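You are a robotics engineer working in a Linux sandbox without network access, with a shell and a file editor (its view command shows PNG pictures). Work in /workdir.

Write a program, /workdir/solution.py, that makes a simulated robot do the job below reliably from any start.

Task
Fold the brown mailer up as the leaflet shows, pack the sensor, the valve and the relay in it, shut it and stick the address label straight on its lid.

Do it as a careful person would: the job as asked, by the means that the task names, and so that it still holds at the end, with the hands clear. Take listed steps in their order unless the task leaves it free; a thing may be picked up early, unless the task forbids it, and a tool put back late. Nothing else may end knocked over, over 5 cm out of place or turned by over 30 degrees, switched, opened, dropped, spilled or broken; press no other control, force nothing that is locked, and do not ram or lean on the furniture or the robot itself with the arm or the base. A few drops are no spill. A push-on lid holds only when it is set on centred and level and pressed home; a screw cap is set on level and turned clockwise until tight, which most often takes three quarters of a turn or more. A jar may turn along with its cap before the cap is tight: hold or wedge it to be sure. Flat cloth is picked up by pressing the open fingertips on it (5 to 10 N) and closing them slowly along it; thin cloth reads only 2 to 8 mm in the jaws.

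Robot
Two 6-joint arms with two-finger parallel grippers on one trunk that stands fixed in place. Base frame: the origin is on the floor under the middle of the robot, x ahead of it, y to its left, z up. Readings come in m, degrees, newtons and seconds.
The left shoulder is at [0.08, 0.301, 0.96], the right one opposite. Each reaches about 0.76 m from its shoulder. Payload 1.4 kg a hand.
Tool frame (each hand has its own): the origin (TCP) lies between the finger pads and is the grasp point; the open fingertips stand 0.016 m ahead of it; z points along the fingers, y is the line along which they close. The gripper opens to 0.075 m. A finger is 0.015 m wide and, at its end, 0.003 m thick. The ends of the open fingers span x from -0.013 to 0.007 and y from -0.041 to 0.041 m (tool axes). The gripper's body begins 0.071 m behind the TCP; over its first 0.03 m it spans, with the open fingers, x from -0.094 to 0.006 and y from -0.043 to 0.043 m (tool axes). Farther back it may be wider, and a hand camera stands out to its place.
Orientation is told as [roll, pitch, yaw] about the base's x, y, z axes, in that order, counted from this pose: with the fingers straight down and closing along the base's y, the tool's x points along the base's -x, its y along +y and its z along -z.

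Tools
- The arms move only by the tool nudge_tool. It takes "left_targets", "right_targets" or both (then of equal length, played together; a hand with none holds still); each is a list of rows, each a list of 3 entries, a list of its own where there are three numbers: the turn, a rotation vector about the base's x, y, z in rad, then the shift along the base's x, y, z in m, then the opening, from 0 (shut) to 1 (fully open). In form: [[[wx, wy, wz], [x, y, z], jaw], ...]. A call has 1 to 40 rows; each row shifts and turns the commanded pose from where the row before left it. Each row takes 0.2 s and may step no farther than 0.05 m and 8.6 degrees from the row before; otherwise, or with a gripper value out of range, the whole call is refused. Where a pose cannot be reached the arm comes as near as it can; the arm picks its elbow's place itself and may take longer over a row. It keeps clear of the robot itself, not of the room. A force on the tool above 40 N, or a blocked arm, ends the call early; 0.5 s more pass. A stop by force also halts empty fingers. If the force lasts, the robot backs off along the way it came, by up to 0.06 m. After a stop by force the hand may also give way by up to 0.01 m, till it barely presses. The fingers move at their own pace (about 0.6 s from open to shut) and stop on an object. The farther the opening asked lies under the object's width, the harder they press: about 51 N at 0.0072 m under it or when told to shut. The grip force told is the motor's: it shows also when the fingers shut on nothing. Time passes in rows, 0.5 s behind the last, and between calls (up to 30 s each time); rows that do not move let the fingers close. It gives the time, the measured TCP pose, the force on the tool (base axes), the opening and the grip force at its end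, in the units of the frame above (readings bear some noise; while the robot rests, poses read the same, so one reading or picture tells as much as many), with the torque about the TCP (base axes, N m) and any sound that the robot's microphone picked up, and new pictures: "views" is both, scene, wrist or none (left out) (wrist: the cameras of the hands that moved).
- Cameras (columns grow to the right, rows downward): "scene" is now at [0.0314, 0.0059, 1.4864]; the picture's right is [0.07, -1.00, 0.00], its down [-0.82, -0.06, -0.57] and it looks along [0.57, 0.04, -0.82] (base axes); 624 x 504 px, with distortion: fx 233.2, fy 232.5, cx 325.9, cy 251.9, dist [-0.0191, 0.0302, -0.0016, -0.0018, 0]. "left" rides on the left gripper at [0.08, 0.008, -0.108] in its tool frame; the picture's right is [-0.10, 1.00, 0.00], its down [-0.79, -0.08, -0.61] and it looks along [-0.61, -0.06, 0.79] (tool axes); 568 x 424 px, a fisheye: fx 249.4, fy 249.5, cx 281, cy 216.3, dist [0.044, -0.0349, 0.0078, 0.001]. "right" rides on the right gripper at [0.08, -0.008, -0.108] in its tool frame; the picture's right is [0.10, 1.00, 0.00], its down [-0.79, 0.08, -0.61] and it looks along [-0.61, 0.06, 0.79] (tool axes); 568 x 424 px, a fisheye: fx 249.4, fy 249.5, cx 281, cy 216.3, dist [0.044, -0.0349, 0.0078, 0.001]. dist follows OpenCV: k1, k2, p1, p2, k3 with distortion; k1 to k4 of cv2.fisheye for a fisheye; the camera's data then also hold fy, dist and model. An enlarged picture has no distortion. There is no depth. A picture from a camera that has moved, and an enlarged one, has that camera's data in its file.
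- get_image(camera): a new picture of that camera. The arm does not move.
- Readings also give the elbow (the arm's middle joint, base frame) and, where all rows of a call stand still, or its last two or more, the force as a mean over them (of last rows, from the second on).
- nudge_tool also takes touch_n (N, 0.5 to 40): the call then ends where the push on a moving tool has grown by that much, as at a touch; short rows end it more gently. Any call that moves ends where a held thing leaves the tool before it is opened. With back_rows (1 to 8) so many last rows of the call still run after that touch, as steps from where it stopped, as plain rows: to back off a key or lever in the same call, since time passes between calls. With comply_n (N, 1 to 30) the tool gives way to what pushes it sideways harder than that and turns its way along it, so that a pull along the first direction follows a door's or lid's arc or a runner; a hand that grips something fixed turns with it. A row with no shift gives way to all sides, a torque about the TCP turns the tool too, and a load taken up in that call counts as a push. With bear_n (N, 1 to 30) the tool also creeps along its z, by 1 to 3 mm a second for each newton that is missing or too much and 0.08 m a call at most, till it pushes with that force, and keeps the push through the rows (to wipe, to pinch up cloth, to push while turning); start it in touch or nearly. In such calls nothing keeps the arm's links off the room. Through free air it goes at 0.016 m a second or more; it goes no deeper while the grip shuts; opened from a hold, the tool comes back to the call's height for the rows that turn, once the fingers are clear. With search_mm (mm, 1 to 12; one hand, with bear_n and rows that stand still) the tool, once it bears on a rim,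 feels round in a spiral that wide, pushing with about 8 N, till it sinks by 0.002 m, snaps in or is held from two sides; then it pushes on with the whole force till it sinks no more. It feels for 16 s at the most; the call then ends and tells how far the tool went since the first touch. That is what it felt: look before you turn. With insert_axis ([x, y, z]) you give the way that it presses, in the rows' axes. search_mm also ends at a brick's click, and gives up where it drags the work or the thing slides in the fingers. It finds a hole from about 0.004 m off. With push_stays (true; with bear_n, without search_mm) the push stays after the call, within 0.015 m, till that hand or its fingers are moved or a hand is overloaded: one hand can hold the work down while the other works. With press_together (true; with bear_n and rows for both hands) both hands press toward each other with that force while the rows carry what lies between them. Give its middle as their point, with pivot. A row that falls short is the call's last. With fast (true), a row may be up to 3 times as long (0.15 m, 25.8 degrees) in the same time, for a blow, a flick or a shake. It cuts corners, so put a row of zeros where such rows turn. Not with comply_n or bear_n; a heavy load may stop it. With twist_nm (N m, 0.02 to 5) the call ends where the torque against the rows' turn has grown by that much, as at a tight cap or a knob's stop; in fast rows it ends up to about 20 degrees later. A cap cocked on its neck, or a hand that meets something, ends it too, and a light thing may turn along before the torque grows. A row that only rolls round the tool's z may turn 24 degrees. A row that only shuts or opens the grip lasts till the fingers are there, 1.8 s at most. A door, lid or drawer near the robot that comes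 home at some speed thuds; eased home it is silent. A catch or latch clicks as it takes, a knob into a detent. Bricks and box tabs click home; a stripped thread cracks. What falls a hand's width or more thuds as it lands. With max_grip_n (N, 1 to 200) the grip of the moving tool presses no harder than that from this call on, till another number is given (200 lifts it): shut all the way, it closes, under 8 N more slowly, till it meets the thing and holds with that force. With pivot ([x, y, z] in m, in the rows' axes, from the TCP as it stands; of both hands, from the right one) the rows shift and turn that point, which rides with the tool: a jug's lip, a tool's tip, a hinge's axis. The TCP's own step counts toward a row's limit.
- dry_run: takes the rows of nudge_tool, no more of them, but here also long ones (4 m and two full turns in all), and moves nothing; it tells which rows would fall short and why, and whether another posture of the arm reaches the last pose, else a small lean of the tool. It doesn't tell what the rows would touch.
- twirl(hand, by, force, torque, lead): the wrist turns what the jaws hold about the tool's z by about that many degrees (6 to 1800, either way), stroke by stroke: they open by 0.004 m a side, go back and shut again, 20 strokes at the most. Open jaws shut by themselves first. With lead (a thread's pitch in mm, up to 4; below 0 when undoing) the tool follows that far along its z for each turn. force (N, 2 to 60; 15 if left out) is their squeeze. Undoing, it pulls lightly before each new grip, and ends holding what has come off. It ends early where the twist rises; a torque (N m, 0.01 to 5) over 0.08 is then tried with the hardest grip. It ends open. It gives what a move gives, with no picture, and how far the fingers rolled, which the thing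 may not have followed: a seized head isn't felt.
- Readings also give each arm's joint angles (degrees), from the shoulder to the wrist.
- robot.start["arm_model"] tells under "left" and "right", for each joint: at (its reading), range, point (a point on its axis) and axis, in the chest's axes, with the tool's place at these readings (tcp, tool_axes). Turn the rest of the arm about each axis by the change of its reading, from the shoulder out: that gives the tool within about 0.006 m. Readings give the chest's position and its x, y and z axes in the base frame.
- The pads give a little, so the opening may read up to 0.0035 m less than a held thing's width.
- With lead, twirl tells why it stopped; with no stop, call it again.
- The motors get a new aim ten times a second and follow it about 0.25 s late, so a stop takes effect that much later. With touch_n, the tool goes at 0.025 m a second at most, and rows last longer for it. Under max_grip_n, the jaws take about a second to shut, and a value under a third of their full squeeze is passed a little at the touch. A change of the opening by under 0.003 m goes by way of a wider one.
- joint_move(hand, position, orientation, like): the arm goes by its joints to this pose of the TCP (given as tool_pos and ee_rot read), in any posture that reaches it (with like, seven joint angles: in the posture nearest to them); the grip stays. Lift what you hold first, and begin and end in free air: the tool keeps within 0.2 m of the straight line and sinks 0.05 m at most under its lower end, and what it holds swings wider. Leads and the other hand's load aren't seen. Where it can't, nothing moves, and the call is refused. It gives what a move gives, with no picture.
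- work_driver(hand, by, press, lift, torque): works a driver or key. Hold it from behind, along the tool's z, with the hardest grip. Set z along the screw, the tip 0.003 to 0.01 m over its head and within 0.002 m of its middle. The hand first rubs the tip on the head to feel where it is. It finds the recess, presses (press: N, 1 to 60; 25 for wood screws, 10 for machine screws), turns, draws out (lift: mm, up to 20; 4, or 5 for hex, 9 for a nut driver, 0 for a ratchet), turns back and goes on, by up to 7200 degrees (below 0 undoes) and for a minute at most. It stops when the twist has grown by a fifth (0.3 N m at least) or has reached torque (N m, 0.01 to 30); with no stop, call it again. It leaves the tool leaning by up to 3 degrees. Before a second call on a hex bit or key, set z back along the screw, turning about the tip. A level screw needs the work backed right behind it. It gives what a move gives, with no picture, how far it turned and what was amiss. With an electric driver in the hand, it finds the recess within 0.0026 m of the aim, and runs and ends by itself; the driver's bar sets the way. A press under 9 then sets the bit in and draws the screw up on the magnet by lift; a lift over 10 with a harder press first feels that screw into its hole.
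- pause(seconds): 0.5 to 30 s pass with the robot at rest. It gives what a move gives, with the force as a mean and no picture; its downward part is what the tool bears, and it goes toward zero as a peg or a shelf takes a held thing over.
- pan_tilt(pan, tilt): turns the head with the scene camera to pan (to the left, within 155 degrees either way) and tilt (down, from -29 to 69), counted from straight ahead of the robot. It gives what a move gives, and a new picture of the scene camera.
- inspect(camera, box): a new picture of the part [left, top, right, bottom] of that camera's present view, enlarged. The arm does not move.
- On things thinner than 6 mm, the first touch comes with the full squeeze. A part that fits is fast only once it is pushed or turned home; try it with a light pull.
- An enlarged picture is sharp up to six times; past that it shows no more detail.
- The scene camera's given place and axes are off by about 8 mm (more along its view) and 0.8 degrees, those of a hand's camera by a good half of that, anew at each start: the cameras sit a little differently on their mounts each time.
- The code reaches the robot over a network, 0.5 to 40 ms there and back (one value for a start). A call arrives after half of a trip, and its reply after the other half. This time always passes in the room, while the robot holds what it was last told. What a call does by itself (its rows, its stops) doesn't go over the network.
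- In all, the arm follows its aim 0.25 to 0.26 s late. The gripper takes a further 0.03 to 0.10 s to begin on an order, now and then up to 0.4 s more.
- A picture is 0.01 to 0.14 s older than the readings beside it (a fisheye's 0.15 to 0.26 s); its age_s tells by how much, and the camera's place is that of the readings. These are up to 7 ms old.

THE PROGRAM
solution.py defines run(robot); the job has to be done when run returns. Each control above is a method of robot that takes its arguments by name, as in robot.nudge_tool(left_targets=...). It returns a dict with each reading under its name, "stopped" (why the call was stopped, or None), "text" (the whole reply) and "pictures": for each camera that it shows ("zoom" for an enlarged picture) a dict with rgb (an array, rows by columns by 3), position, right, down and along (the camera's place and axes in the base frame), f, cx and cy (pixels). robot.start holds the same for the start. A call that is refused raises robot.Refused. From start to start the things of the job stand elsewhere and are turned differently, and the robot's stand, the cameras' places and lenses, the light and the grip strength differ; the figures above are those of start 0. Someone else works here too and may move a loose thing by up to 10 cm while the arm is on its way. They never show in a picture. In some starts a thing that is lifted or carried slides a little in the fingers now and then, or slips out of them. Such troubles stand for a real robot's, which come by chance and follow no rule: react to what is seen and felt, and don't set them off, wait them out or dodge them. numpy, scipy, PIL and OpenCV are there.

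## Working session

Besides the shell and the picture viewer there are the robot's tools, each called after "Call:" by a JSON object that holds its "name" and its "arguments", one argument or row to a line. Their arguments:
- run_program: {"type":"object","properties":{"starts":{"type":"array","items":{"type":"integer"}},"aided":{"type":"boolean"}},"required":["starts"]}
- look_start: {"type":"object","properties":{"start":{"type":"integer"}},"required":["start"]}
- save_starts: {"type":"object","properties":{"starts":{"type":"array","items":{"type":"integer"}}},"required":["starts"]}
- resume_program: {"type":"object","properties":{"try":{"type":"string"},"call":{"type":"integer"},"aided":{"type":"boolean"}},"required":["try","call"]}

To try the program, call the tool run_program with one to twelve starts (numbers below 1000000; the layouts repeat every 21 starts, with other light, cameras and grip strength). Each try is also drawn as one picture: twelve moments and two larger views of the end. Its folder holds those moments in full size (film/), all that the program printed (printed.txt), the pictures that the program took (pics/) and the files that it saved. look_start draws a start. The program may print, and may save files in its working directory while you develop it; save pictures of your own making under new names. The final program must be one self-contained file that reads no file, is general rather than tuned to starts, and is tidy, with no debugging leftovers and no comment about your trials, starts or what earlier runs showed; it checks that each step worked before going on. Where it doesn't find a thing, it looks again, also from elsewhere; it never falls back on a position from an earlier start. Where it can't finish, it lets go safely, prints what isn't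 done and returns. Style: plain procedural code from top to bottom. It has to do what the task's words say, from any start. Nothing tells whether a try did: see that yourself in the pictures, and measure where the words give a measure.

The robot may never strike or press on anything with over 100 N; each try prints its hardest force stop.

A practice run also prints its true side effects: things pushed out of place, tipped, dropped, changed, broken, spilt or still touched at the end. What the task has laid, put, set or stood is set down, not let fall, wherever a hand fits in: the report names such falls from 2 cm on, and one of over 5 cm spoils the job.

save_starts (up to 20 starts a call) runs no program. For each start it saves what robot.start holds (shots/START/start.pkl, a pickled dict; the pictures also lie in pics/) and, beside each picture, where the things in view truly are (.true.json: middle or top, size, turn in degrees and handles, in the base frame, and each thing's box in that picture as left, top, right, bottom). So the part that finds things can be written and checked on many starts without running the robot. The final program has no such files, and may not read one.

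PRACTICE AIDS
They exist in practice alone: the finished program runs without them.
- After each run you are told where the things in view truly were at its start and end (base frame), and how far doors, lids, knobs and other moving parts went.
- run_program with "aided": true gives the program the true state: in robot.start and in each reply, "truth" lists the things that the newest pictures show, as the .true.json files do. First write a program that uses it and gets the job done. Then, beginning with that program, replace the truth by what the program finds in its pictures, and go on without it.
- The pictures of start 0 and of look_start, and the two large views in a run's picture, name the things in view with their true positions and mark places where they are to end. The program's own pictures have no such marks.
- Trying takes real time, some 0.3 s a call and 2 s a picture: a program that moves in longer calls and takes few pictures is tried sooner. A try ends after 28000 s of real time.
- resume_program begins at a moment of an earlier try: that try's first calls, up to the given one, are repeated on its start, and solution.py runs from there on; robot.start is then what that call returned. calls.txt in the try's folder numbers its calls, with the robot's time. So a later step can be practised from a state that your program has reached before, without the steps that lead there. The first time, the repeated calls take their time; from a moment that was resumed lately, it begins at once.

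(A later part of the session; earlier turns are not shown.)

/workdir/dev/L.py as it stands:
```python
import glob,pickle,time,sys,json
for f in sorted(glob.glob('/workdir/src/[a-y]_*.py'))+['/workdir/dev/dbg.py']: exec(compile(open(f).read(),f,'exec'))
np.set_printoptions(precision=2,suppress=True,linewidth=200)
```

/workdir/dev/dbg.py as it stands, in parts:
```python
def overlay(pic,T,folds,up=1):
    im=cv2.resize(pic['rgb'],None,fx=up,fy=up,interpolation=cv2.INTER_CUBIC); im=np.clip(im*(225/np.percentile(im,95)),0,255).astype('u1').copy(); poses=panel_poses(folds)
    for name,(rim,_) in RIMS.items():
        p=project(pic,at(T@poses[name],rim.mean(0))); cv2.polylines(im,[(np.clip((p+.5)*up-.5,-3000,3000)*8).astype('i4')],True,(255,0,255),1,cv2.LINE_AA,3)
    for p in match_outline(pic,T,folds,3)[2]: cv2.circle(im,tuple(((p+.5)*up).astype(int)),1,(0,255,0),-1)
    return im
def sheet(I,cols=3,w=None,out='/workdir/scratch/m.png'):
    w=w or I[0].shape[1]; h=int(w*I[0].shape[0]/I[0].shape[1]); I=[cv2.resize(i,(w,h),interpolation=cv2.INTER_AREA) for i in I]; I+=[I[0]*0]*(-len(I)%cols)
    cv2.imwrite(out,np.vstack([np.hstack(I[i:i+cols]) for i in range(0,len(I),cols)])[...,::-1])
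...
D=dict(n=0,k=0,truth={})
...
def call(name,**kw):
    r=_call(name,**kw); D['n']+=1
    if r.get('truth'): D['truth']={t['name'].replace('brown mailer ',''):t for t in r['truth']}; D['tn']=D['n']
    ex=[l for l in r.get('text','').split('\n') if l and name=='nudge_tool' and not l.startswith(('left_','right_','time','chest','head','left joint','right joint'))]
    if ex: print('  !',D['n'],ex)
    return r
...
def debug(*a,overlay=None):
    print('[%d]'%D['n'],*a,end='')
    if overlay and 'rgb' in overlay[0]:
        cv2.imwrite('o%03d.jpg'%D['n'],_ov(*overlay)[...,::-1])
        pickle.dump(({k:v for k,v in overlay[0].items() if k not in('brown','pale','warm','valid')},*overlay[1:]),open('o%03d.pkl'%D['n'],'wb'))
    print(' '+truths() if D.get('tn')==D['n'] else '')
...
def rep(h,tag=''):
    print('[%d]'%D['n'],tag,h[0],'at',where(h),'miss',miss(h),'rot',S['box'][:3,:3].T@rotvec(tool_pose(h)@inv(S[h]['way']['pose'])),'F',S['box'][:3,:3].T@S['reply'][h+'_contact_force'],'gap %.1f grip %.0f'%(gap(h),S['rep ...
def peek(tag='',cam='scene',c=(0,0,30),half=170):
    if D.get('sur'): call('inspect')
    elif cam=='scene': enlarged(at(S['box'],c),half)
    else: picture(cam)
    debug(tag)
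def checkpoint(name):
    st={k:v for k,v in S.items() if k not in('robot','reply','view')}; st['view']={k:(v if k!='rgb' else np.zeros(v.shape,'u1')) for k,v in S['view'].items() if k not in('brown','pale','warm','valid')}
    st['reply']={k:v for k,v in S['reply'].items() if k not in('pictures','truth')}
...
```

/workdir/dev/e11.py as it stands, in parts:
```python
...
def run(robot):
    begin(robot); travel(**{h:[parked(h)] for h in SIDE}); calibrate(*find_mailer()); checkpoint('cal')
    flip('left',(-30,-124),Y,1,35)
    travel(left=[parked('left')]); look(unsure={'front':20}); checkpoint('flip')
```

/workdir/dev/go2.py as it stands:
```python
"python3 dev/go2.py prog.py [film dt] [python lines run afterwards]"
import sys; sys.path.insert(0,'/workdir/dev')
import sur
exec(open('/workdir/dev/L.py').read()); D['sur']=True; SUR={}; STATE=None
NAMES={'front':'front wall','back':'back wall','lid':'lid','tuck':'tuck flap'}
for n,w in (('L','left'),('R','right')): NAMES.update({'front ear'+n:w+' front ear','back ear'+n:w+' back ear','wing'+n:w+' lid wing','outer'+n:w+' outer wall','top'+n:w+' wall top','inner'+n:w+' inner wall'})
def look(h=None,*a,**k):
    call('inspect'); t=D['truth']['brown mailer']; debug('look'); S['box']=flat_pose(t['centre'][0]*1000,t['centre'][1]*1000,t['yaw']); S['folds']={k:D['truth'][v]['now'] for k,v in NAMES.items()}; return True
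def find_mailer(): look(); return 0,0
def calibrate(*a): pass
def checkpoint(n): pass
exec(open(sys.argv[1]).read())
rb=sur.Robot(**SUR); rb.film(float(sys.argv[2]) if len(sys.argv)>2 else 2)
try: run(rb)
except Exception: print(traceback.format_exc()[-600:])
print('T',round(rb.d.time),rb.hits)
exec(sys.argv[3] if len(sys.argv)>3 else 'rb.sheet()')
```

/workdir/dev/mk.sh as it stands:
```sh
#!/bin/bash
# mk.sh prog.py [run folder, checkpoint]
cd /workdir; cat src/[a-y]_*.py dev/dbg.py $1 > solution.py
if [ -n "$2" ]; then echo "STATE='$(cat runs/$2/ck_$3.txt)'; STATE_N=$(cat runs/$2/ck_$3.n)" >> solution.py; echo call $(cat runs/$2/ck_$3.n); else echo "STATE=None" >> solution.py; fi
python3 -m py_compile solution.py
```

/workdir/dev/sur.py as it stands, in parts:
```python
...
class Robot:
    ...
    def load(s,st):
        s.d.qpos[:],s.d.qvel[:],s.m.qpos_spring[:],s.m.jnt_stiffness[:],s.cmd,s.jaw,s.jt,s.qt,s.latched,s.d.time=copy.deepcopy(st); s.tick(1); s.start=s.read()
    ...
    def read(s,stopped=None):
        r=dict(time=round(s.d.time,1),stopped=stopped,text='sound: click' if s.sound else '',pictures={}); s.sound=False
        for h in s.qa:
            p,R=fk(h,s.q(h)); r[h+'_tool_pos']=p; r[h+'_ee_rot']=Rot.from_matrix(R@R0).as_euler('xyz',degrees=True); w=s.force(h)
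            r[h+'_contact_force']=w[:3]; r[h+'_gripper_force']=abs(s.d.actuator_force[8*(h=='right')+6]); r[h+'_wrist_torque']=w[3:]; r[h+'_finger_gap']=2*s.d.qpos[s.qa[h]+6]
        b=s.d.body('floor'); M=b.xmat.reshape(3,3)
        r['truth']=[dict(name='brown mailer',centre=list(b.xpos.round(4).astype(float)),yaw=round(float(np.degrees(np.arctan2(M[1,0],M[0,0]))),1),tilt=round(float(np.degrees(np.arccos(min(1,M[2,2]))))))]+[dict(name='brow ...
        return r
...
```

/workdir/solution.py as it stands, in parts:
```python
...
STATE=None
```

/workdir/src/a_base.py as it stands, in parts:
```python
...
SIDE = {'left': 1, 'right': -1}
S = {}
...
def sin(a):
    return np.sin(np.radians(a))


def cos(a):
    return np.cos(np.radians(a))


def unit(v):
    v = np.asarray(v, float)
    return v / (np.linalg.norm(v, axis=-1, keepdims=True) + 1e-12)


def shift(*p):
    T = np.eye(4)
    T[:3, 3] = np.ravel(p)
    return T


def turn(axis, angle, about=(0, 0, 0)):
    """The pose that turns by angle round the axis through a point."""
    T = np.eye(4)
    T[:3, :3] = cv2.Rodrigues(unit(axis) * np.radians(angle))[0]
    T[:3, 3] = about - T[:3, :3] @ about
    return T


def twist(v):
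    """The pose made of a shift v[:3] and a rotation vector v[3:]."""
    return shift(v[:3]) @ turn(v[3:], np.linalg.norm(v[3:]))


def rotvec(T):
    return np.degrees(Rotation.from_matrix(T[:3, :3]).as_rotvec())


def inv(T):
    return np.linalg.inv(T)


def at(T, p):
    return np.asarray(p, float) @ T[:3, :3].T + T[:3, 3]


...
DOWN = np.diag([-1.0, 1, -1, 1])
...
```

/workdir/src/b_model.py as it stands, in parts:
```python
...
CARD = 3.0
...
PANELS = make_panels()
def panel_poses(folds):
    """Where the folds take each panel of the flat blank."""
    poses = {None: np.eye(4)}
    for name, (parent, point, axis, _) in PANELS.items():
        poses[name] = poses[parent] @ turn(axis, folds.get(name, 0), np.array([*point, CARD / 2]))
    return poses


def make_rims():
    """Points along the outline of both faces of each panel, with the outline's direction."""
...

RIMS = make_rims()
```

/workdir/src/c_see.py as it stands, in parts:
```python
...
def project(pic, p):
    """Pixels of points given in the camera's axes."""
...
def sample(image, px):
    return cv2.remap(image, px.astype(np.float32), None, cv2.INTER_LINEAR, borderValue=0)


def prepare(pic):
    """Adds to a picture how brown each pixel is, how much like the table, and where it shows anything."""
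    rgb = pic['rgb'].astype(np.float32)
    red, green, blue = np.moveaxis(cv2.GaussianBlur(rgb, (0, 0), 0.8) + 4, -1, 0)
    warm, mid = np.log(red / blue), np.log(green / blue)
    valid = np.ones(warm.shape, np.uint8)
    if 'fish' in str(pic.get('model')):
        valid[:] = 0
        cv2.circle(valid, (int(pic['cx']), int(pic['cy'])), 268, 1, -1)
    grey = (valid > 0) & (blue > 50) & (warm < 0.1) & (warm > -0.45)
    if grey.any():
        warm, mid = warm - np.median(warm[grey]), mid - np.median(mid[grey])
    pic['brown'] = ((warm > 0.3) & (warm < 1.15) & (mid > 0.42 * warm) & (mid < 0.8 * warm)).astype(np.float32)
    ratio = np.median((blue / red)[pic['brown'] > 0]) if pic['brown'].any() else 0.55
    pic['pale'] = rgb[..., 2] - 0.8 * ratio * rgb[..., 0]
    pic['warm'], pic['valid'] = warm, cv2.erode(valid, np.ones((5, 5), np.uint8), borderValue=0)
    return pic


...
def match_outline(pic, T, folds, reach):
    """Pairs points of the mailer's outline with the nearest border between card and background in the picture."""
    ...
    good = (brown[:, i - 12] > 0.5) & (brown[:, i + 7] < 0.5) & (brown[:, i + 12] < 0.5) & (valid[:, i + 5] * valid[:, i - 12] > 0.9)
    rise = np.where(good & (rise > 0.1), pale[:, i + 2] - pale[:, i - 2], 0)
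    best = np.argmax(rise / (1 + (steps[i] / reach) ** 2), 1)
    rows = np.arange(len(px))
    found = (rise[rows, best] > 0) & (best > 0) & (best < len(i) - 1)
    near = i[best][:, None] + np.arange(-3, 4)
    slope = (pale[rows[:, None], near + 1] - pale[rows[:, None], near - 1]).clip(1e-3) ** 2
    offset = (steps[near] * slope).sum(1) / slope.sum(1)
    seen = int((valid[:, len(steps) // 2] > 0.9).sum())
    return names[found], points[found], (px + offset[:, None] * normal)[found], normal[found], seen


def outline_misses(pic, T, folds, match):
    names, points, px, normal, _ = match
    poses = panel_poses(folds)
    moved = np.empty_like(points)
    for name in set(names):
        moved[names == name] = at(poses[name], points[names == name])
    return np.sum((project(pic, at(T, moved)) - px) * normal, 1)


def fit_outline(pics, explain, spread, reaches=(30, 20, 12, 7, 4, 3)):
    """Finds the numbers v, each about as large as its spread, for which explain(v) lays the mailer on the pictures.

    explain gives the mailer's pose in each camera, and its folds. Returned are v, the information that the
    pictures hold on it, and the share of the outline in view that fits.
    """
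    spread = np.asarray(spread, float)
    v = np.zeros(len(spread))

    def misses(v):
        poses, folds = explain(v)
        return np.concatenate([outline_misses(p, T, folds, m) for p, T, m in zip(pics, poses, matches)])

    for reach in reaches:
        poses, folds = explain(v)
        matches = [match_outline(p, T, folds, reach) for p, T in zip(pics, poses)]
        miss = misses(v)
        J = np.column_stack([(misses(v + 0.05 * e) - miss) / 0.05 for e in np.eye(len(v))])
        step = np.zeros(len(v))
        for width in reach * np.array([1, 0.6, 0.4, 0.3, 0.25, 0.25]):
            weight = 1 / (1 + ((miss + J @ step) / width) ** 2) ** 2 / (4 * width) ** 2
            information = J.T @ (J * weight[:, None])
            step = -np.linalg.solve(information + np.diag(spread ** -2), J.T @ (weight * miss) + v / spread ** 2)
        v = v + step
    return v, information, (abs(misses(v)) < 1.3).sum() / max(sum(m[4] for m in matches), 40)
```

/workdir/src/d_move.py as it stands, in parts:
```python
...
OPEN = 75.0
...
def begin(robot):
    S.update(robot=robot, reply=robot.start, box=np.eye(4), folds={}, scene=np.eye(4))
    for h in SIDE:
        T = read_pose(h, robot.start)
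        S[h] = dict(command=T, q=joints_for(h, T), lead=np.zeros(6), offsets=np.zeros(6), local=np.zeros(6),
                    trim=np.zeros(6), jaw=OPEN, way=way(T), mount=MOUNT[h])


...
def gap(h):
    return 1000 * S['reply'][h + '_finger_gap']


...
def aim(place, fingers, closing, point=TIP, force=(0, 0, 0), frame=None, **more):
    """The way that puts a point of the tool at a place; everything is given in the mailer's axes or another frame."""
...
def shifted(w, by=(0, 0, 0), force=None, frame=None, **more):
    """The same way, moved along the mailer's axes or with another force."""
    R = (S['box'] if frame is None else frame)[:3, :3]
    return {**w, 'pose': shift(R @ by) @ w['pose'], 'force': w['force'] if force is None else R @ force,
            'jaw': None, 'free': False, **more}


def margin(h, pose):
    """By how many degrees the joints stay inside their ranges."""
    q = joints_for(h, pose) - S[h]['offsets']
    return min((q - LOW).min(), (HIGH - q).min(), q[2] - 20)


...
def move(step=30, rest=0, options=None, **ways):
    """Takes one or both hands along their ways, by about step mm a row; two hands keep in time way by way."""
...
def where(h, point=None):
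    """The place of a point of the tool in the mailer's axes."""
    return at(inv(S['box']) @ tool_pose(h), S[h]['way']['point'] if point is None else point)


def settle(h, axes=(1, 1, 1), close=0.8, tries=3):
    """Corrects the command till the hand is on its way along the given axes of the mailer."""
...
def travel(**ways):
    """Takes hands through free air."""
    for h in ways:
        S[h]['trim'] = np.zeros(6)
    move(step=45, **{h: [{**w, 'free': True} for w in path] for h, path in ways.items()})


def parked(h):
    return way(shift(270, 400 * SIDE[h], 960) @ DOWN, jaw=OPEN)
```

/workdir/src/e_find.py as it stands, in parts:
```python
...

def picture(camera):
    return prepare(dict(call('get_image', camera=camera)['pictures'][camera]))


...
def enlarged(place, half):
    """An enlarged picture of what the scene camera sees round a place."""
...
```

```bash
cd /workdir && python3 - <<'E'
s=open('src/b_model.py').read()
s=s.replace('''RIMS = make_rims()
''','''def make_lines():
    """The dark lines on the inner face (creases, cuts and slots): their panel, the folds that spoil them, and points."""
    lines = [('floor', ['front'], (-85, -59), (85, -59)), ('floor', ['back'], (-85, 59), (85, 59)),
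             ('back', ['lid'], (-78, 124), (78, 124)), ('lid', ['tuck'], (-73, 239), (73, 239))]
    for s, n in ((-1, 'L'), (1, 'R')):
        lines.append(('lid', ['wing' + n], (82.7 * s, 132), (82.7 * s, 228)))
        for t, wall in ((-1, 'front'), (1, 'back')):
            lines += [('floor', ['outer' + n], (86.7 * s, 22 * t), (86.7 * s, 41 * t)),
                      (wall, [wall + ' ear' + n], (90 * s, 67 * t), (90 * s, 117 * t)),
                      ('floor', [wall, wall + ' ear' + n, 'outer' + n], (100 * s, 61.5 * t), (138 * s, 61.5 * t))]
    return [(panel, spoil, np.linspace((*a, CARD), (*b, CARD), int(np.hypot(*np.subtract(a, b)) / 4)))
            for panel, spoil, a, b in lines]


def make_flat():
    """The flat blank as a picture of panel numbers, 1 mm a pixel, with its origin at (250, 150)."""
    flat = np.zeros((470, 500), np.float32)
    for i, (_, _, _, outline) in enumerate(PANELS.values()):
        cv2.fillPoly(flat, [np.round(np.add(outline, (250, 150))).astype(np.int32)], i + 1)
    return flat


RIMS, LINES, FLAT = make_rims(), make_lines(), make_flat()


def hidden(points, eye, poses):
    """Which points a panel hides from the eye; all in the mailer's axes."""
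    covered = np.zeros(len(points), bool)
    for i, name in enumerate(PANELS):
        T = shift(0, 0, -CARD / 2) @ inv(poses[name])
        p, e = at(T, points), at(T, eye)
        crossing = p + (e - p) * (p[:, 2:] / (p[:, 2:] - e[2] + 1e-9))
        u, v = np.clip(crossing[:, :2] + (250, 150), 0, (499, 469)).round().astype(int).T
        covered |= (p[:, 2] * e[2] < 0) & (abs(p[:, 2]) > 2.5) & (FLAT[v, u] == i + 1)
    return covered
''')
open('src/b_model.py','w').write(s)
s=open('src/c_see.py').read()
s=s.replace("""    pic['warm'], pic['valid'] = warm,""","""    pic['red'] = cv2.GaussianBlur(rgb[..., 0] - 0.4 * rgb[..., 2], (0, 0), 1)
    pic['warm'], pic['valid'] = warm,""")
s=s.replace("seen = int((valid[:, len(steps) // 2] > 0.9).sum())","seen = int(((valid[:, len(steps) // 2] > 0.9) & (brown[:, len(steps) // 2 - 12] > 0.5)).sum())")
s=s.replace('''def outline_misses(''','''def match_lines(pic, T, folds, reach):
    """Pairs points of the creases, cuts and slots in view with the nearest dark lines in the picture."""
    poses = panel_poses(folds)
    lines = [line for line in LINES if all(abs(folds.get(name, 0)) < 8 for name in line[1])]
    if not lines:
        return np.array([], str), np.zeros((0, 3)), np.zeros((0, 2)), np.zeros((0, 2)), 0
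    names = np.array([panel for panel, _, p in lines for _ in p])
    points = np.vstack([p for _, _, p in lines])
    here, along, across = (np.vstack([at(poses[panel], p + unit(p[1] - p[0]) @ R) for panel, _, p in lines])
                           for R in (np.zeros((3, 3)), np.eye(3), turn(Z, 90)[:3, :3]))
    px, along, across = (project(pic, at(T, p)) for p in (here, along, across))
    along = unit(along - px)
    normal = along[:, ::-1] * [1, -1]
    scale = abs(np.sum((across - px) * normal, 1))
    steps = np.arange(-reach - 1, reach + 1.1, 0.5)
    line = px[:, None] + steps[:, None] * normal[:, None]
    flank = (np.maximum(3, 5 * scale)[:, None] * normal)[:, None]
    middle, one, other = (sum(sample(pic['red'], line + k * flank + j * along[:, None]) for j in (-2, 0, 2)) for k in (0, 1, -1))
    clear = np.min([sample(pic['brown'] * pic['valid'], line + k * flank) for k in (1.3, -1.3)], 0) > 0.9
    depth = np.where(clear, 1 - middle / np.minimum(one, other).clip(10), 0)
    best = np.argmax(depth / (1 + (steps / reach) ** 2), 1)
    deepest = depth[np.arange(len(px)), best]
    weight = (depth - 0.5 * deepest[:, None]).clip(0) * (abs(steps - steps[best, None]) < 2 + 3 * scale[:, None])
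    offset = weight @ steps / (weight.sum(1) + 1e-9)
    seen = clear[:, len(steps) // 2] & (scale > 0.5) & ~hidden(here, inv(T)[:3, 3], poses)
    found = seen & (deepest > 0.05) & (best > 0) & (best < len(steps) - 1)
    return names[found], points[found], (px + offset[:, None] * normal)[found], normal[found], int(seen.sum())


def match(pic, T, folds, reach):
    edges, lines = match_outline(pic, T, folds, reach), match_lines(pic, T, folds, min(reach, 10))
    if reach > 12:
        return edges
    return (*[np.concatenate(pair) for pair in zip(edges[:4], lines[:4])], edges[4] + lines[4])


def outline_misses(''')
s=s.replace("matches = [match_outline(p, T, folds, reach)","matches = [match(p, T, folds, reach)")
s=s.replace("def outline_misses(pic, T, folds, match):\n    names, points, px, normal, _ = match","def outline_misses(pic, T, folds, pairs):\n    names, points, px, normal, _ = pairs")
s=s.replace("/ max(sum(m[4] for m in matches), 40)","/ max(sum(m[4] for m in matches), 100)")
open('src/c_see.py','w').write(s)
s=open('src/e_find.py').read()
s=s.replace('''def picture(camera):
    return''','''def picture(camera):
    call('pause', seconds=0.5)
    return''')
open('src/e_find.py','w').write(s)
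s=open('dev/dbg.py').read()
s=s.replace("match_outline(pic,T,folds,3)[2]","match(pic,T,folds,3)[2]").replace("'brown','pale','warm','valid'","'brown','pale','warm','valid','red'")
s=s.replace("""D['n']+=1
""","""D['n']+=1
    if not D.get('sur') and not D.get('replay'):
        with open('log.pkl','ab') as f: pickle.dump((name,{**r,'pictures':{k:{**p,'rgb':cv2.imencode('.png',p['rgb'])[1]} for k,p in (r.get('pictures') or {}).items()}}),f)
""")
s=s.replace("""    debug(tag)
""","""    debug(tag)
    if not D.get('sur') and not D.get('replay'): cv2.imwrite('o%03d.jpg'%D['n'],np.clip(p['rgb'][...,::-1]*(225/np.percentile(p['rgb'],95)),0,255))
""").replace("elif cam=='scene': enlarged(","elif cam=='scene': p=enlarged(").replace("else: picture(cam)","else: p=picture(cam)")
open('dev/dbg.py','w').write(s)
E
cat > dev/replay.py <<'E'
"python3 dev/replay.py runfolder prog.py : feeds the logged replies to the current library"
exec(open('/workdir/dev/L.py').read()); import os
def readlog(d):
    f=open(f'/workdir/runs/{d}/log.pkl','rb'); L=[]
    while True:
        try: n,r=pickle.load(f)
        except EOFError: return L
        for p in r['pictures'].values(): p['rgb']=cv2.imdecode(p['rgb'],1)
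        L.append((n,r))
class Replay:
    def __init__(s,d): s.L=readlog(d); s.i=0; s.start=pickle.load(open('/workdir/shots/%d/start.pkl'%(int(d.split('start')[1])%21),'rb'))
    def __getattr__(s,name):
        def f(**k):
            while s.L[s.i][0]!=name: s.i+=1
            s.i+=1; return s.L[s.i-1][1]
        return f
if __name__=='__main__' and len(sys.argv)>2:
    D['replay']=True; STATE=None; exec(open(sys.argv[2]).read()); rb=Replay(sys.argv[1]); os.makedirs('/workdir/scratch/rp',exist_ok=True); os.chdir('/workdir/scratch/rp'); run(rb)
E
cat > dev/o.py <<'E'
"o.py run cols width n n n ... : montage of the program's own debug pictures"
import sys,glob,cv2,numpy as np
d=sys.argv[1]; d=d if '/' in d else f'/workdir/runs/{d}'; cols,w=int(sys.argv[2]),int(sys.argv[3]); a=sys.argv[4:]
F=sorted(glob.glob(d+'/o*.jpg'),key=lambda f:int(f.split('/o')[-1][:-4])); N=[int(f.split('/o')[-1][:-4]) for f in F]
if a: F=[f for f,n in zip(F,N) if any(int(x.split('-')[0])<=n<=int(x.split('-')[-1]) for x in a)]
I=[]
for f in F:
    im=cv2.resize(cv2.imread(f),(w,int(w*0.78)),interpolation=cv2.INTER_AREA); cv2.putText(im,f.split('/o')[-1][:-4],(3,14),0,0.5,(0,0,255),2); I.append(im)
I+=[I[0]*0]*(-len(I)%cols); cv2.imwrite('/workdir/scratch/m.png',np.vstack([np.hstack(I[i:i+cols]) for i in range(0,len(I),cols)]))
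E
python3 dev/cal1.py | tail -6; python3 dev/cal2.py | grep rms | grep ' 0 rms'
```

```text
left [ -4.19 -29.2   -1.68  -5.02   0.48   0.53] 0.95 258 0.19 0.18
left [-1.23 26.15 -0.79  2.94  1.59  0.91] 0.93 189 0.2 0.14
left [ 1.34 26.36 -2.64  3.15  1.2   0.12] 0.91 197 0.27 0.14
left [ 3.7  26.25 -2.23  3.22  0.84  0.7 ] 0.9 204 0.23 0.13
[1.01, 0.99, 0.95, 0.96, 0.94, 0.94, 0.98, 0.97, 0.95, 0.93, 0.91, 0.9, 0.98, 0.98, 0.97, 0.91, 0.91, 0.92, 0.91, 0.91, 0.9, 0.91, 0.92, 0.9, 0.97, 0.98, 0.99, 0.97, 0.96, 0.98, 0.97, 0.96, 0.99, 0.98, 0.97, 1.0, 0.98, 0.98, 0.96, 0.97, 0.96, 0.96, 0.97, 0.95, 0.96, 0.97]
[1.01, 0.97, 0.95, 0.97, 0.92, 0.98, 0.88, 0.96, 0.94, 0.99, 0.91, 0.97, 0.99, 0.98, 0.98, 0.99, 0.92, 0.95, 0.96, 0.94, 0.94, 0.96, 0.95, 0.95, 1.02, 0.94, 0.97, 0.97, 0.94, 0.96, 0.96, 0.98, 0.96, 0.98, 0.93, 0.99, 0.97, 0.98, 0.93, 0.91, 0.92, 0.93, 0.92, 0.92, 0.92, 0.91]
1 left 0 rms [0.85 0.87 0.78 0.24 0.32 0.56] mount [ 1.78  2.07 -3.02 -0.81  0.86  0.21] off [ 1.71 -1.78  3.02 -3.72  3.27  0.55]  
1 right 0 rms [0.9  0.95 1.21 0.24 0.29 1.01] mount [ 2.02 -0.89 -7.57 -0.04 -0.14 -0.15] off [ 0.76 -0.53  1.19 -2.07  1.48  1.03]  
0 left 0 rms [1.31 1.37 0.95 0.25 0.36 0.71] mount [ 0.14  4.37  1.15 -0.4   0.01  0.01] off [-0.48  0.56 -0.41  2.56  2.03 -0.29]  
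0 right 0 rms [1.45 1.21 1.42 0.27 0.32 0.36] mount [ 4.25 -1.6  -0.3  -0.17  0.24  0.1 ] off [-0.04 -0.82  2.31 -3.22 -0.99  1.23]  
```

```bash
cd /workdir && cat > dev/e12.py <<'E'
SUR=dict(pose=(0.411,0.009,-79),k=0.0012)
def flip(h,edge,inward,sign,top=45,squeeze=6,close=0):
    n=np.array(inward,float); A=np.array([0,sign*37.5,16]); a=np.array([*edge,CARD])+n*72
    def rolled(r,z=0,force=(0,0,0),**k): return aim(a+[0,0,z],-n*sin(r)-Z*cos(r),sign*(n*cos(r)-Z*sin(r)),A,force,**k)
    travel(**{h:[rolled(-3,60,jaw=OPEN),rolled(-3,20)]})
    look(h); move(step=5,**{h:[rolled(-3,9)]}); settle(h); rep(h,'hover')
    mid={**rolled(-3,0,-13*Z),'point':np.array([0,sign*18,16.])}
    move(step=4,**{h:[rolled(-3),mid]}); rep(h,'down'); look(h,0.5)
    move(rest=3,options=dict(max_grip_n=squeeze),**{h:[{**mid,'jaw':close}]}); rep(h,'squeeze')
    A=np.array([0,sign*gap(h)/2,16]); a=where(h,A); a[2]=CARD
    for r in (5,12,20,top):
        move(step=6,**{h:[rolled(r,0,-13*Z)]}); rep(h,r); peek(cam=h)
    move(options=dict(max_grip_n=200),**{h:[rolled(top,0,-5*Z,jaw=gap(h)+6),rolled(top,0)]})
    move(**{h:[shifted(S[h]['way'],80*(n*sin(top)+Z*cos(top)))]}); peek('free',h)
def survey():
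    rng=np.random.default_rng(0); log=[]; h='left'; T0=S[h]['command']
    while len(log)<120:
        R=twist(np.r_[0,0,0,rng.normal(size=2)*20+[-8,-15],0])@turn(Z,rng.uniform(-150,60))@DOWN; p=np.array([340,rng.uniform(-80,220),rng.uniform(750,900)])
        P=[shift(p-[6*i,0,0])@R for i in range(39)]
        if min(margin(h,P[i]) for i in (0,20,38))<2: continue
        rows=[[list(np.radians(rotvec(P[0]@inv(T0)))),list((P[0]-T0)[:3,3]/1000),0.]]+[[[0,0,0],[-0.006,0,0],0.]]*38
        log.append((P,S['robot'].dry_run(left_targets=rows)['text'])); D['n']+=1
    pickle.dump(log,open('body.pkl','wb'))
def run(robot):
    begin(robot); travel(**{h:[parked(h)] for h in SIDE}); calibrate(*find_mailer()); checkpoint('cal')
    for sq,cl in ((8,0),(200,66),(12,0)):
        flip('left',(-30,-124),Y,1,33,sq,cl)
        got=D['truth']['front wall']['now']; S['folds']['front']=got
        travel(left=[parked('left')]); look(moved=20,unsure={'front':10})
        if got>8: break
        move(left=[aim([-30,-100,60],-Z,Y,jaw=0),aim([-30,-100,3],-Z,Y,force=-8*Z),aim([-30,-100,60],-Z,Y)]); S['folds']['front']=0
    checkpoint('flip')
    hold=aim([50,38,3],[-sin(40),-0.15,-cos(40)],-Y)
    def arc(a,r=50,F=0,radial=0,**k):
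        u=np.array([0,-cos(a),sin(a)]); n=np.array([0,sin(a),cos(a)])
        return aim(np.array([-35,-59,1.5])+r*u-4*n,[0.4,sin(22),-cos(22)],Y,force=F*n-radial*u,**k)
    e=arc(0); low=shifted(arc(0,75),[0,0,5])
    travel(left=[shifted(low,[0,0,70],jaw=0),shifted(low,[0,0,15])],right=[shifted(hold,[30,0,100],jaw=0),shifted(hold,[0,0,15])])
    move(step=6,left=[low],right=[hold,shifted(hold,force=[0,-2,-11])]); settle('left'); rep('left'); rep('right')
    def z(t): peek(t,c=(0,-40,20),half=150)
    move(step=5,left=[shifted(low,[0,17,0],[0,1.5,0]),arc(20,56,1.5,2)]+[arc(a,52,2,1) for a in range(30,61,10)]); rep('left',60); z(60)
    move(step=8,left=[arc(a,52,3) for a in range(70,91,10)]); rep('left',90); z(90); rep('right')
    move(step=12,left=[arc(a) for a in range(80,24,-10)]); z('free')
    call('pause',seconds=20); z('20s')
    move(step=10,left=[arc(a,52,3) for a in range(30,91,10)]); rep('left',90); z(90)
    call('pause',seconds=20); z('held 20s')
    move(step=12,left=[arc(a) for a in range(80,24,-10)]); z('free')
    move(step=10,left=[arc(a,52,3) for a in range(30,121,10)]); rep('left',120); z(120)
    for top in (150,180):
        move(step=8,left=[arc(a,52,4 if top<170 else 8) for a in range(top-25,top+1,5)]); rep('left',top); z(top)
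        move(step=10,left=[arc(a,52) for a in range(top-10,59,-10)]); z('free')
        if top<170: move(step=10,left=[arc(a,52,2) for a in range(70,141,10)])
    call('pause',seconds=30); z('30s')
    move(left=[shifted(S['left']['way'],[0,0,80])],right=[hold,shifted(hold,[30,0,100])]); travel(**{h:[parked(h)] for h in SIDE})
    S['folds']['front']=D['truth']['front wall']['now']; look(moved=20,unsure={'front':10}); checkpoint('front')
    if not D.get('sur'): survey()
E
python3 dev/go2.py dev/e12.py 3.5 "rb.sheet(views=((90,10),),n=12,W=300,H=250,sc=650)" | cut -c1-150
```

```text
[2] look |  box[411.   9. 742.] y-79 t0
[4] look |  box[0. 0. 2.] y-0 t0
[5] hover l at [-30.06 -52.02  12.  ] miss [-0.06 -0.02  0.  ] rot [ 0.    0.02 -0.03] F [0.33 1.14 4.26] gap 75.0 grip 0
[6] down l at [-29.93 -71.83   2.81] miss [ 0.07 -0.35  0.83] rot [-0.2   0.03 -0.53] F [ 0.46  1.41 17.87] gap 74.7 grip 2
[7] look |  box[0. 0. 2.] y-0 t0
[8] squeeze l at [-29.87 -74.81   2.13] miss [ 0.13 -3.34  0.15] rot [-0.71  0.08 -0.67] F [ 0.65  0.75 17.88] gap 65.7 grip 8
[9] 5 l at [-29.91 -60.67   2.83] miss [-0.21 -0.69 -0.17] rot [-0.07  0.07  0.02] F [-1.44 -1.83 17.55] gap 63.6 grip 8
[10]  | front=8 box[-0. -2.  2.] y-0 t0
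[11] 12 l at [-29.87 -61.29   2.87] miss [-0.17 -1.31 -0.13] rot [-0.18  0.07  0.01] F [-1.18 -1.76 17.25] gap 61.9 grip 8
[12]  | front=15 box[ 0. -2.  2.] y-0 t0
[13] 20 l at [-29.84 -62.05   3.02] miss [-0.14 -2.07  0.02] rot [-0.34  0.1   0.06] F [-0.9  -1.72 16.93] gap 60.2 grip 8
[14]  | front=23 box[ 0. -2.  1.] y-0 t0
[15] 33 l at [-29.78 -62.31   3.68] miss [-0.08 -2.33  0.68] rot [-0.42  0.11  0.05] F [-0.55 -1.63 16.59] gap 58.2 grip 8
[16]  | front=35 box[ 0. -2.  1.] y-0 t0
[19] free | front=14 box[-0. 16.  2.] y-0 t0
[21] look | front=14 box[-0. 16.  2.] y-0 t0
[26]  l at [ -35.94 -134.3     2.76] miss [-0.94 -0.3   0.26] rot [0.05 0.2  0.05] F [-3.48 -4.24  9.53] gap -2.4 grip 33
[26]  r at [49.2  36.54  6.74] miss [-0.8  -1.46  3.74] rot [-0.48  0.15 -0.23] F [ 0.94  2.46 15.72] gap -2.4 grip 33
[27] 60 l at [-35.07 -90.46  44.75] miss [-0.07 -2.    0.22] rot [-0.67  0.02 -0.45] F [-0.36 -3.8  -2.6 ] gap -2.5 grip 33
[28] 60 | front=61 box[-0.  1.  1.] y-0 t0
[29] 90 l at [-35.67 -61.72  53.15] miss [-0.67  1.28 -0.35] rot [0.08 0.11 0.08] F [-4.64 -7.87  6.9 ] gap -2.4 grip 33
[30] 90 | front=88 box[-1.  2.  1.] y-1 t0
[30]  r at [48.18 36.47  6.76] miss [-1.82 -1.53  3.76] rot [-0.56  0.55 -0.31] F [ 0.96  2.42 15.59] gap -2.4 grip 33
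[32] free | front=42 box[-1.  2.  1.] y-1 t0
[34] 20s | front=42 box[-1.  2.  1.] y-1 t0
[35] 90 l at [-33.43 -61.6   53.34] miss [ 1.57  1.4  -0.16] rot [ 0.1  -0.33 -0.08] F [-4.18 -7.64  6.32] gap -2.4 grip 33
[36] 90 | front=85 box[-3.  4.  2.] y-2 t0
[38] held 20s | front=84 box[-3.  4.  2.] y-2 t0
[40] free | front=42 box[-3.  4.  1.] y-2 t0
[41] 120 l at [-29.33 -34.84  51.85] miss [5.67 1.62 3.32] rot [ 0.26 -1.18 -0.22] F [-4.38 -8.36  9.22] gap -2.4 grip 33
[42] 120 | front=112 box[-3.  5.  1.] y-3 t0
[43] 150 l at [-28.34 -13.38  35.78] miss [6.66 2.58 4.82] rot [ 0.51 -1.33 -0.27] F [-4.26 -8.02 11.81] gap -2.4 grip 33
[44] 150 | front=142 Lfrontear=-7 Rfrontear=-7 box[-3.  6.  1.] y-3 t0
[46] free | front=72 box[-4.  6.  1.] y-3 t0
[48] 180 l at [-26.91  -1.35  13.94] miss [8.09 5.65 8.44] rot [ 1.21 -1.56 -0.24] F [-4.53 -6.25 18.04] gap -2.4 grip 34
[49] 180 | front=170 lid=-1 Lfrontear=-56 Rfrontear=-56 box[-4.  6.  1.] y-3 t0
[51] free | front=88 box[-4.  6.  1.] y-3 t0
[53] 30s | front=88 box[-4.  6.  1.] y-3 t0
[56] look | front=88 box[-4.  6.  2.] y-3 t0
T 70 {'LIMIT left q4': (1.5, 20), 'BODY left j4': (6.8, 27)}
```

```bash
cd /workdir && dev/mk.sh dev/e12.py
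```

```text
(no output)
```

Call:
{"name": "run_program", "arguments": {
  "starts": [1],
  "aided": true
}}

```text
start 1: the program crashed; ended at 264 s after 153 calls; force stops 0; side effects: none; picture: runs/026_start1/film.png
truly, at the start (base frame, m): brown mailer middle [0.411, 0.009, 0.741], turned -79.0 degrees; sensor middle [0.532, 0.277, 0.748], turned 169.0 degrees; brown mailer inside top [0.415, 0.01, 0.743], turned -79.0 degrees; valve middle [0.412, 0.402, 0.749], turned -170.0 degrees; relay middle [0.496, 0.401, 0.75], turned -95.0 degrees; address label middle [0.513, -0.358, 0.815], turned -112.0 degrees; brown mailer left inner wall middle [0.375, 0.203, 0.741], turned to 0.0 degrees (shut 90.0, open 0.0); brown mailer left wall top middle [0.381, 0.168, 0.741], turned to 0.0 degrees (shut 90.0, open 0.0); brown mailer left outer wall middle [0.388, 0.133, 0.741], turned to -0.0 degrees (shut 90.0, open 0.0); brown mailer left front ear middle [0.301, 0.107, 0.741], turned to -0.0 degrees (shut 90.0, open 0.0); brown mailer left back ear middle [0.478, 0.14, 0.741], turned to 0.0 degrees (shut 90.0, open 0.0); label feeder middle [0.548, -0.372, 0.777], turned -112.0 degrees; brown mailer left lid wing middle [0.57, 0.147, 0.741], turned to 0.0 degrees (shut 90.0, open 0.0); brown mailer front wall middle [0.321, -0.008, 0.741], turned to 0.0 degrees (shut 90.0, open 0.0); brown mailer right inner wall middle [0.447, -0.185, 0.741], turned to 0.0 degrees (shut 90.0, open 0.0); brown mailer back wall middle [0.501, 0.026, 0.741], turned to -0.0 degrees (shut 90.0, open 0.0)
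truly, at the end (base frame, m): brown mailer middle [0.388, 0.002, 0.741], turned -80.0 degrees; sensor middle [0.532, 0.277, 0.748], turned 169.0 degrees; brown mailer inside top [0.392, 0.002, 0.743], turned -80.0 degrees; valve middle [0.412, 0.402, 0.749], turned -170.0 degrees; relay middle [0.496, 0.401, 0.75], turned -95.0 degrees; address label middle [0.513, -0.358, 0.815], turned -112.0 degrees; brown mailer left inner wall middle [0.353, 0.196, 0.742], turned to -0.0 degrees (shut 90.0, open 0.0); brown mailer right inner wall middle [0.423, -0.192, 0.742], turned to -0.0 degrees (shut 90.0, open 0.0); label feeder middle [0.548, -0.372, 0.777], turned -112.0 degrees; brown mailer left wall top middle [0.359, 0.161, 0.742], turned to -0.0 degrees (shut 90.0, open 0.0); brown mailer right front ear middle [0.32, -0.129, 0.744], turned to 0.1 degrees (shut 90.0, open 0.0); brown mailer right wall top middle [0.416, -0.158, 0.742], turned to -0.0 degrees (shut 90.0, open 0.0); brown mailer left outer wall middle [0.365, 0.126, 0.742], turned to 0.1 degrees (shut 90.0, open 0.0); brown mailer left front ear middle [0.278, 0.1, 0.744], turned to 1.0 degrees (shut 90.0, open 0.0); brown mailer right outer wall middle [0.41, -0.122, 0.742], turned to 0.1 degrees (shut 90.0, open 0.0); brown mailer left back ear middle [0.456, 0.132, 0.742], turned to 0.0 degrees (shut 90.0, open 0.0)
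truly, parts that move: brown mailer left inner wall turns from 90 (shut) to 0 (open) degrees: 0 at the start, 0 to 0 on the way, -0 at the end; brown mailer left wall top turns from 90 (shut) to 0 (open) degrees: 0 at the start, 0 to 0 on the way, -0 at the end; brown mailer left outer wall turns from 90 (shut) to 0 (open) degrees: -0 at the start, -0 to 0.5 on the way, 0.1 at the end; brown mailer left front ear turns from 90 (shut) to 0 (open) degrees: -0 at the start, -0 to 1.2 on the way, 1 at the end; brown mailer left back ear turns from 90 (shut) to 0 (open) degrees: 0 at the start, 0 to 0 on the way, 0 at the end; brown mailer left lid wing turns from 90 (shut) to 0 (open) degrees: 0 at the start, 0 to 0 on the way, 0 at the end; brown mailer front wall turns from 90 (shut) to 0 (open) degrees: 0 at the start, 0 to 15.6 on the way, 3.6 at the end; brown mailer right inner wall turns from 90 (shut) to 0 (open) degrees: 0 at the start, 0 to 0 on the way, -0 at the end
2.7 -2.6  9. ] gap 0.0 grip 0
[112]  | front=4 Lfrontear=1 box[ -6. -20.   2.] y1 t0
[116] free | front=4 box[ -6. -20.   2.] y1 t0
[118] look None [  2.  -13.2   0.2  -0.   -0.   -0.    0.   -0.    0.   -1.3] 0.97 | Lfrontear=1 box[ -6. -20.   2.] y1 t0
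CHECKPOINT flip call 119 t 150.5
[124]  l at [ -36.7 -135.4    1.4] miss [-1.7 -1.4 -1.1] rot [-0.3  0.5 -0.1] F [-2.3 -2.  -0.3] gap 0.0 grip 43
[124]  r at [50.5 34.3  3.9] miss [ 0.5 -3.7  0.9] rot [-0.5 -0.7  0. ] F [ 3.3  0.  15.3] gap 0.1 grip 42
[125] 60 l at [-26.8 -74.8  52.4] miss [ 8.2 13.6  7.9] rot [ 3.  -1.9  0.9] F [-0.4 -1.3 -1.8] gap 0.0 grip 42
[126] 60 | front=4 Lfrontear=1 box[-8. -6.  1.] y-0 t0
[127] 90 l at [-27.6 -45.8  62.9] miss [ 7.4 17.2  9.4] rot [ 3.8 -2.2  1.3] F [-2.4 -2.2 -0.2] gap 0.0 grip 42
[128] 90 | front=4 Lfrontear=1 box[-8. -6.  1.] y-0 t0
[128]  r at [50.3 34.7  3.9] miss [ 0.3 -3.3  0.9] rot [-0.5 -0.5 -0.1] F [ 2.  -0.3 15.4] gap 0.1 grip 41
[130] free | front=4 Lfrontear=1 box[-8. -6.  1.] y-0 t0
[132] 20s | front=4 Lfrontear=1 box[-8. -6.  1.] y-0 t0
[133] 90 l at [-26.2 -43.   66.2] miss [ 8.8 20.  12.7] rot [ 4.  -2.6  1.5] F [-2.2 -1.7  0.4] gap 0.0 grip 43
[134] 90 | front=4 Lfrontear=1 box[-8. -6.  1.] y-0 t0
[136] held 20s | front=4 Lfrontear=1 box[-9. -6.  1.] y-0 t0
[138] free | front=4 Lfrontear=1 box[-9. -6.  1.] y-0 t0
[139] 120 l at [-31.  -22.3  53.2] miss [ 4.  14.1  4.7] rot [ 2.9 -1.   1.2] F [-1.5 -2.7  0.1] gap 0.0 grip 43
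[140] 120 | front=4 Lfrontear=1 box[-9. -6.  1.] y-0 t0
[141] 150 l at [-40.  -11.4  26.6] miss [-5.   4.6 -4.3] rot [0.6 0.6 0.7] F [-2.6 -1.6  1.8] gap 0.0 grip 42
[142] 150 | front=4 Lfrontear=1 box[-9. -6.  1.] y-0 t0
[144] free | front=4 Lfrontear=1 box[-9. -6.  1.] y-0 t0
[146] 180 l at [-50.8 -13.9   4.6] miss [-15.8  -6.9  -0.9] rot [-1.3  3.2  0.6] F [-6.2 -5.9 19.1] gap 0.0 grip 42
[147] 180 | front=4 Lfrontear=1 box[-9. -6.  1.] y-0 t0
[149] free | front=4 Lfrontear=1 box[-9. -6.  1.] y-0 t0
[151] 30s | front=4 Lfrontear=1 box[-9. -6.  1.] y-0 t0
Traceback (most recent call last):
  File "solution.py", line 815, in run
    S['folds']['front']=D['truth']['front wall']['now']; look(moved=20,unsure={'front':10}); checkpoint('front')
                        ~~~~~~~~~~^^^^^^^^^^^^^^
KeyError: 'front wall'
```

```bash
cd /workdir && head -52 runs/026_start1/printed.txt | cut -c1-170; ls runs/026_start1/*.jpg | xargs -n1 basename | tr '\n' ' '
```

```text
[29] calibration [ 2.1 -0.4  0.1 -3.1  3.7  0.9] [-0.4 -0.7  1.1 -1.7  2.   1. ] [array([-1.5,  3.7, -3.3]), array([ 6.1,  0.7, -3.6])] 2.412124424594678 8 |  box[-8. -7.
CHECKPOINT cal call 29 t 47.4
[32] look left [ 0.3 -0.8  0.   0.2  0.1 -0.1 -0.3 -0.2  0.1] 0.94 |  box[-8. -7.  1.] y1 t0
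[36] hover l at [-30.8 -52.5  10.5] miss [-0.8 -0.5 -1.5] rot [-0.1 -0.   0.1] F [-0.   0.3 -0.3] gap 75.0 grip 0
[37] down l at [-29.8 -73.1   2.1] miss [ 0.2 -1.6  0.2] rot [-0.5 -0.2 -0.5] F [-0.5  1.6 16.8] gap 74.9 grip 0
[39] look left [ 0.1 -0.3  0.   2.5  1.6  1.  -0.2 -0.6  0.5] 0.9 |  box[-8. -6.  1.] y1 t0
[40] squeeze l at [-31.  -71.6   3.1] miss [-0.8 -0.4  1.1] rot [-0.1  0.1 -0.1] F [-2.5 -1.1 17.4] gap 70.6 grip 6
[41] 5 l at [-32.3 -51.8   4.2] miss [-1.4  2.6  1.2] rot [ 1.6  1.  -0. ] F [-2.4 -2.5 14.7] gap 70.3 grip 5
[43]  | front=8 box[-9. -7.  1.] y1 t0
[ WARN:0@49.412] global loadsave.cpp:1063 imwrite_ Unsupported depth image for selected encoder is fallbacked to CV_8U.
[44] 12 l at [-31.8 -47.8   2.6] miss [-0.9  6.5 -0.4] rot [ 1.2  0.1 -0.2] F [-2.2 -1.2 13.1] gap 53.1 grip 0
[46]  |  box[ -7. -10.   2.] y1 t0
[47] 20 l at [-29.9 -38.7  -3.2] miss [ 1.1 15.6 -6.2] rot [ 2.9 -0.5 -0.6] F [-2.2  0.1 11.7] gap 18.4 grip 0
[49]  |  box[ -7. -17.   2.] y1 t0
[50] 33 l at [-28.5 -38.6 -12.7] miss [  2.5  15.7 -15.7] rot [ 3.5 -1.1 -0.9] F [-3.2 -1.4  9.6] gap 0.0 grip 0
[52]  |  box[ -6. -17.   2.] y1 t0
[56] free |  box[ -6. -17.   2.] y1 t0
[58] look None [  1.2 -10.1   0.4  -0.   -0.   -0.    0.   -0.    0.   -0.8] 0.99 |  box[ -6. -17.   2.] y1 t0
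[62] look left [ 0.2 -0.7 -0.   0.2  0.1 -0.3 -0.3 -0.1  0.1] 0.93 |  box[-9. -7.  2.] y1 t0
[66] hover l at [-31.7 -51.8  12.7] miss [-1.7  0.2  0.7] rot [-0.1  0.4 -0.2] F [0.7 0.1 0.9] gap 75.1 grip 0
[67] down l at [-30.1 -72.2   1.8] miss [-0.1 -0.7 -0.1] rot [-0.6  0.1 -0.1] F [ 0.8 -0.2 17. ] gap 75.1 grip 0
[69] look left [ 0.  -0.2  0.   1.4  0.5  1.  -0.2 -0.5  0.1] 0.89 |  box[-8. -7.  2.] y1 t0
[70] squeeze l at [-29.8 -71.3   3.3] miss [ 0.2 -0.   1.4] rot [-0.3 -0.  -0.2] F [-0.7 -1.5 17.2] gap 67.6 grip 8
[71] 5 l at [-30.1 -54.9   4.4] miss [-0.3  0.7  1.4] rot [ 0.9  0.8 -0.4] F [-1.5 -3.  13.4] gap 67.1 grip 8
[73]  | front=8 Lfrontear=1 box[-8. -5.  1.] y1 t0
[74] 12 l at [-30.3 -54.1   4.5] miss [-0.5  1.5  1.5] rot [ 1.2  0.6 -0.4] F [-1.5 -4.1 13.5] gap 66.8 grip 6
[76]  | front=16 Lfrontear=1 box[-8. -5.  1.] y1 t0
[77] 20 l at [-30.6 -53.4   4.3] miss [-0.8  2.2  1.3] rot [ 0.6  0.4 -0.3] F [-2.3 -2.5 14.3] gap 65.3 grip 0
[79]  | front=3 Lfrontear=1 box[-8. -5.  1.] y1 t0
[80] 33 l at [-31.4 -52.5   3.8] miss [-1.6  3.   0.8] rot [ 0.7  0.4 -0.1] F [-2.4 -3.1 14.4] gap 65.3 grip 0
[82]  | front=3 Lfrontear=1 box[-8. -5.  1.] y1 t0
[86] free | front=3 box[-8. -5.  2.] y1 t0
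[88] look None [-0.1  1.5 -0.1  0.  -0.  -0.   0.  -0.   0.  -1.3] 0.99 | Lfrontear=1 box[-8. -5.  2.] y1 t0
[92] look left [ 0.2 -0.9  0.   0.2  0.1 -1.3 -0.2 -0.2  0.1] 0.88 | front=3 Lfrontear=1 box[-8. -7.  2.] y1 t0
[96] hover l at [-28.3 -52.2  11.5] miss [ 1.7 -0.2 -0.5] rot [-0.  -0.4 -0. ] F [ 0.7 -0.1  1.1] gap 75.2 grip 0
[97] down l at [-29.6 -73.6   1. ] miss [ 0.4 -2.2 -1. ] rot [-0.4 -0.3 -0.1] F [-0.7  0.9 17.6] gap 75.1 grip 0
[99] look left [ 0.1 -0.3  0.   2.4  1.   0.  -0.2 -0.7  0.5] 0.84 | front=3 Lfrontear=1 box[-8. -6.  2.] y1 t0
[100] squeeze l at [-29.6 -72.5   2.2] miss [ 0.5 -1.3  0.2] rot [ 0.1 -0.2 -0.2] F [-1.9 -2.  14.4] gap 67.0 grip 9
[101] 5 l at [-30.1 -53.3   2.6] miss [-0.5  3.7 -0.4] rot [ 0.6  0.2 -0.3] F [-2.7  0.1 13.2] gap 54.3 grip 0
[103]  | front=4 Lfrontear=1 box[ -7. -10.   2.] y1 t0
[104] 12 l at [-28.5 -44.9  -0.3] miss [ 1.1 12.1 -3.3] rot [ 2.2 -0.4 -0.5] F [-2.5 -0.5 12.2] gap 23.6 grip 0
[106]  | front=4 Lfrontear=1 box[ -6. -17.   2.] y1 t0
[107] 20 l at [-27.2 -43.6  -6.8] miss [ 2.4 13.4 -9.8] rot [ 2.8 -1.  -0.7] F [-2.5  0.3 10. ] gap 0.0 grip 0
[109]  | front=4 Lfrontear=1 box[ -6. -20.   2.] y1 t0
[110] 33 l at [-28.  -45.3 -13.8] miss [  1.6  11.7 -16.8] rot [ 2.8 -1.  -0.7] F [-2.7 -2.6  9. ] gap 0.0 grip 0
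[112]  | front=4 Lfrontear=1 box[ -6. -20.   2.] y1 t0
[116] free | front=4 box[ -6. -20.   2.] y1 t0
[118] look None [  2.  -13.2   0.2  -0.   -0.   -0.    0.   -0.    0.   -1.3] 0.97 | Lfrontear=1 box[ -6. -20.   2.] y1 t0
CHECKPOINT flip call 119 t 150.5
[124]  l at [ -36.7 -135.4    1.4] miss [-1.7 -1.4 -1.1] rot [-0.3  0.5 -0.1] F [-2.3 -2.  -0.3] gap 0.0 grip 43
[124]  r at [50.5 34.3  3.9] miss [ 0.5 -3.7  0.9] rot [-0.5 -0.7  0. ] F [ 3.3  0.  15.3] gap 0.1 grip 42
[125] 60 l at [-26.8 -74.8  52.4] miss [ 8.2 13.6  7.9] rot [ 3.  -1.9  0.9] F [-0.4 -1.3 -1.8] gap 0.0 grip 42
o032.jpg o039.jpg o043.jpg o046.jpg o049.jpg o052.jpg o056.jpg o058.jpg o062.jpg o069.jpg o073.jpg o076.jpg o079.jpg o082.jpg o086.jpg o088.jpg o092.jpg o099.jpg o103.jpg o106.jpg o109.jpg o112.jpg o116.jpg o118.jpg o126.jpg o128.jpg o130.jpg o132.jpg o134.jpg o136.jpg o138.jpg o140.jpg o142.jpg o144.jpg o147.jpg o149.jpg o151.jpg 
```

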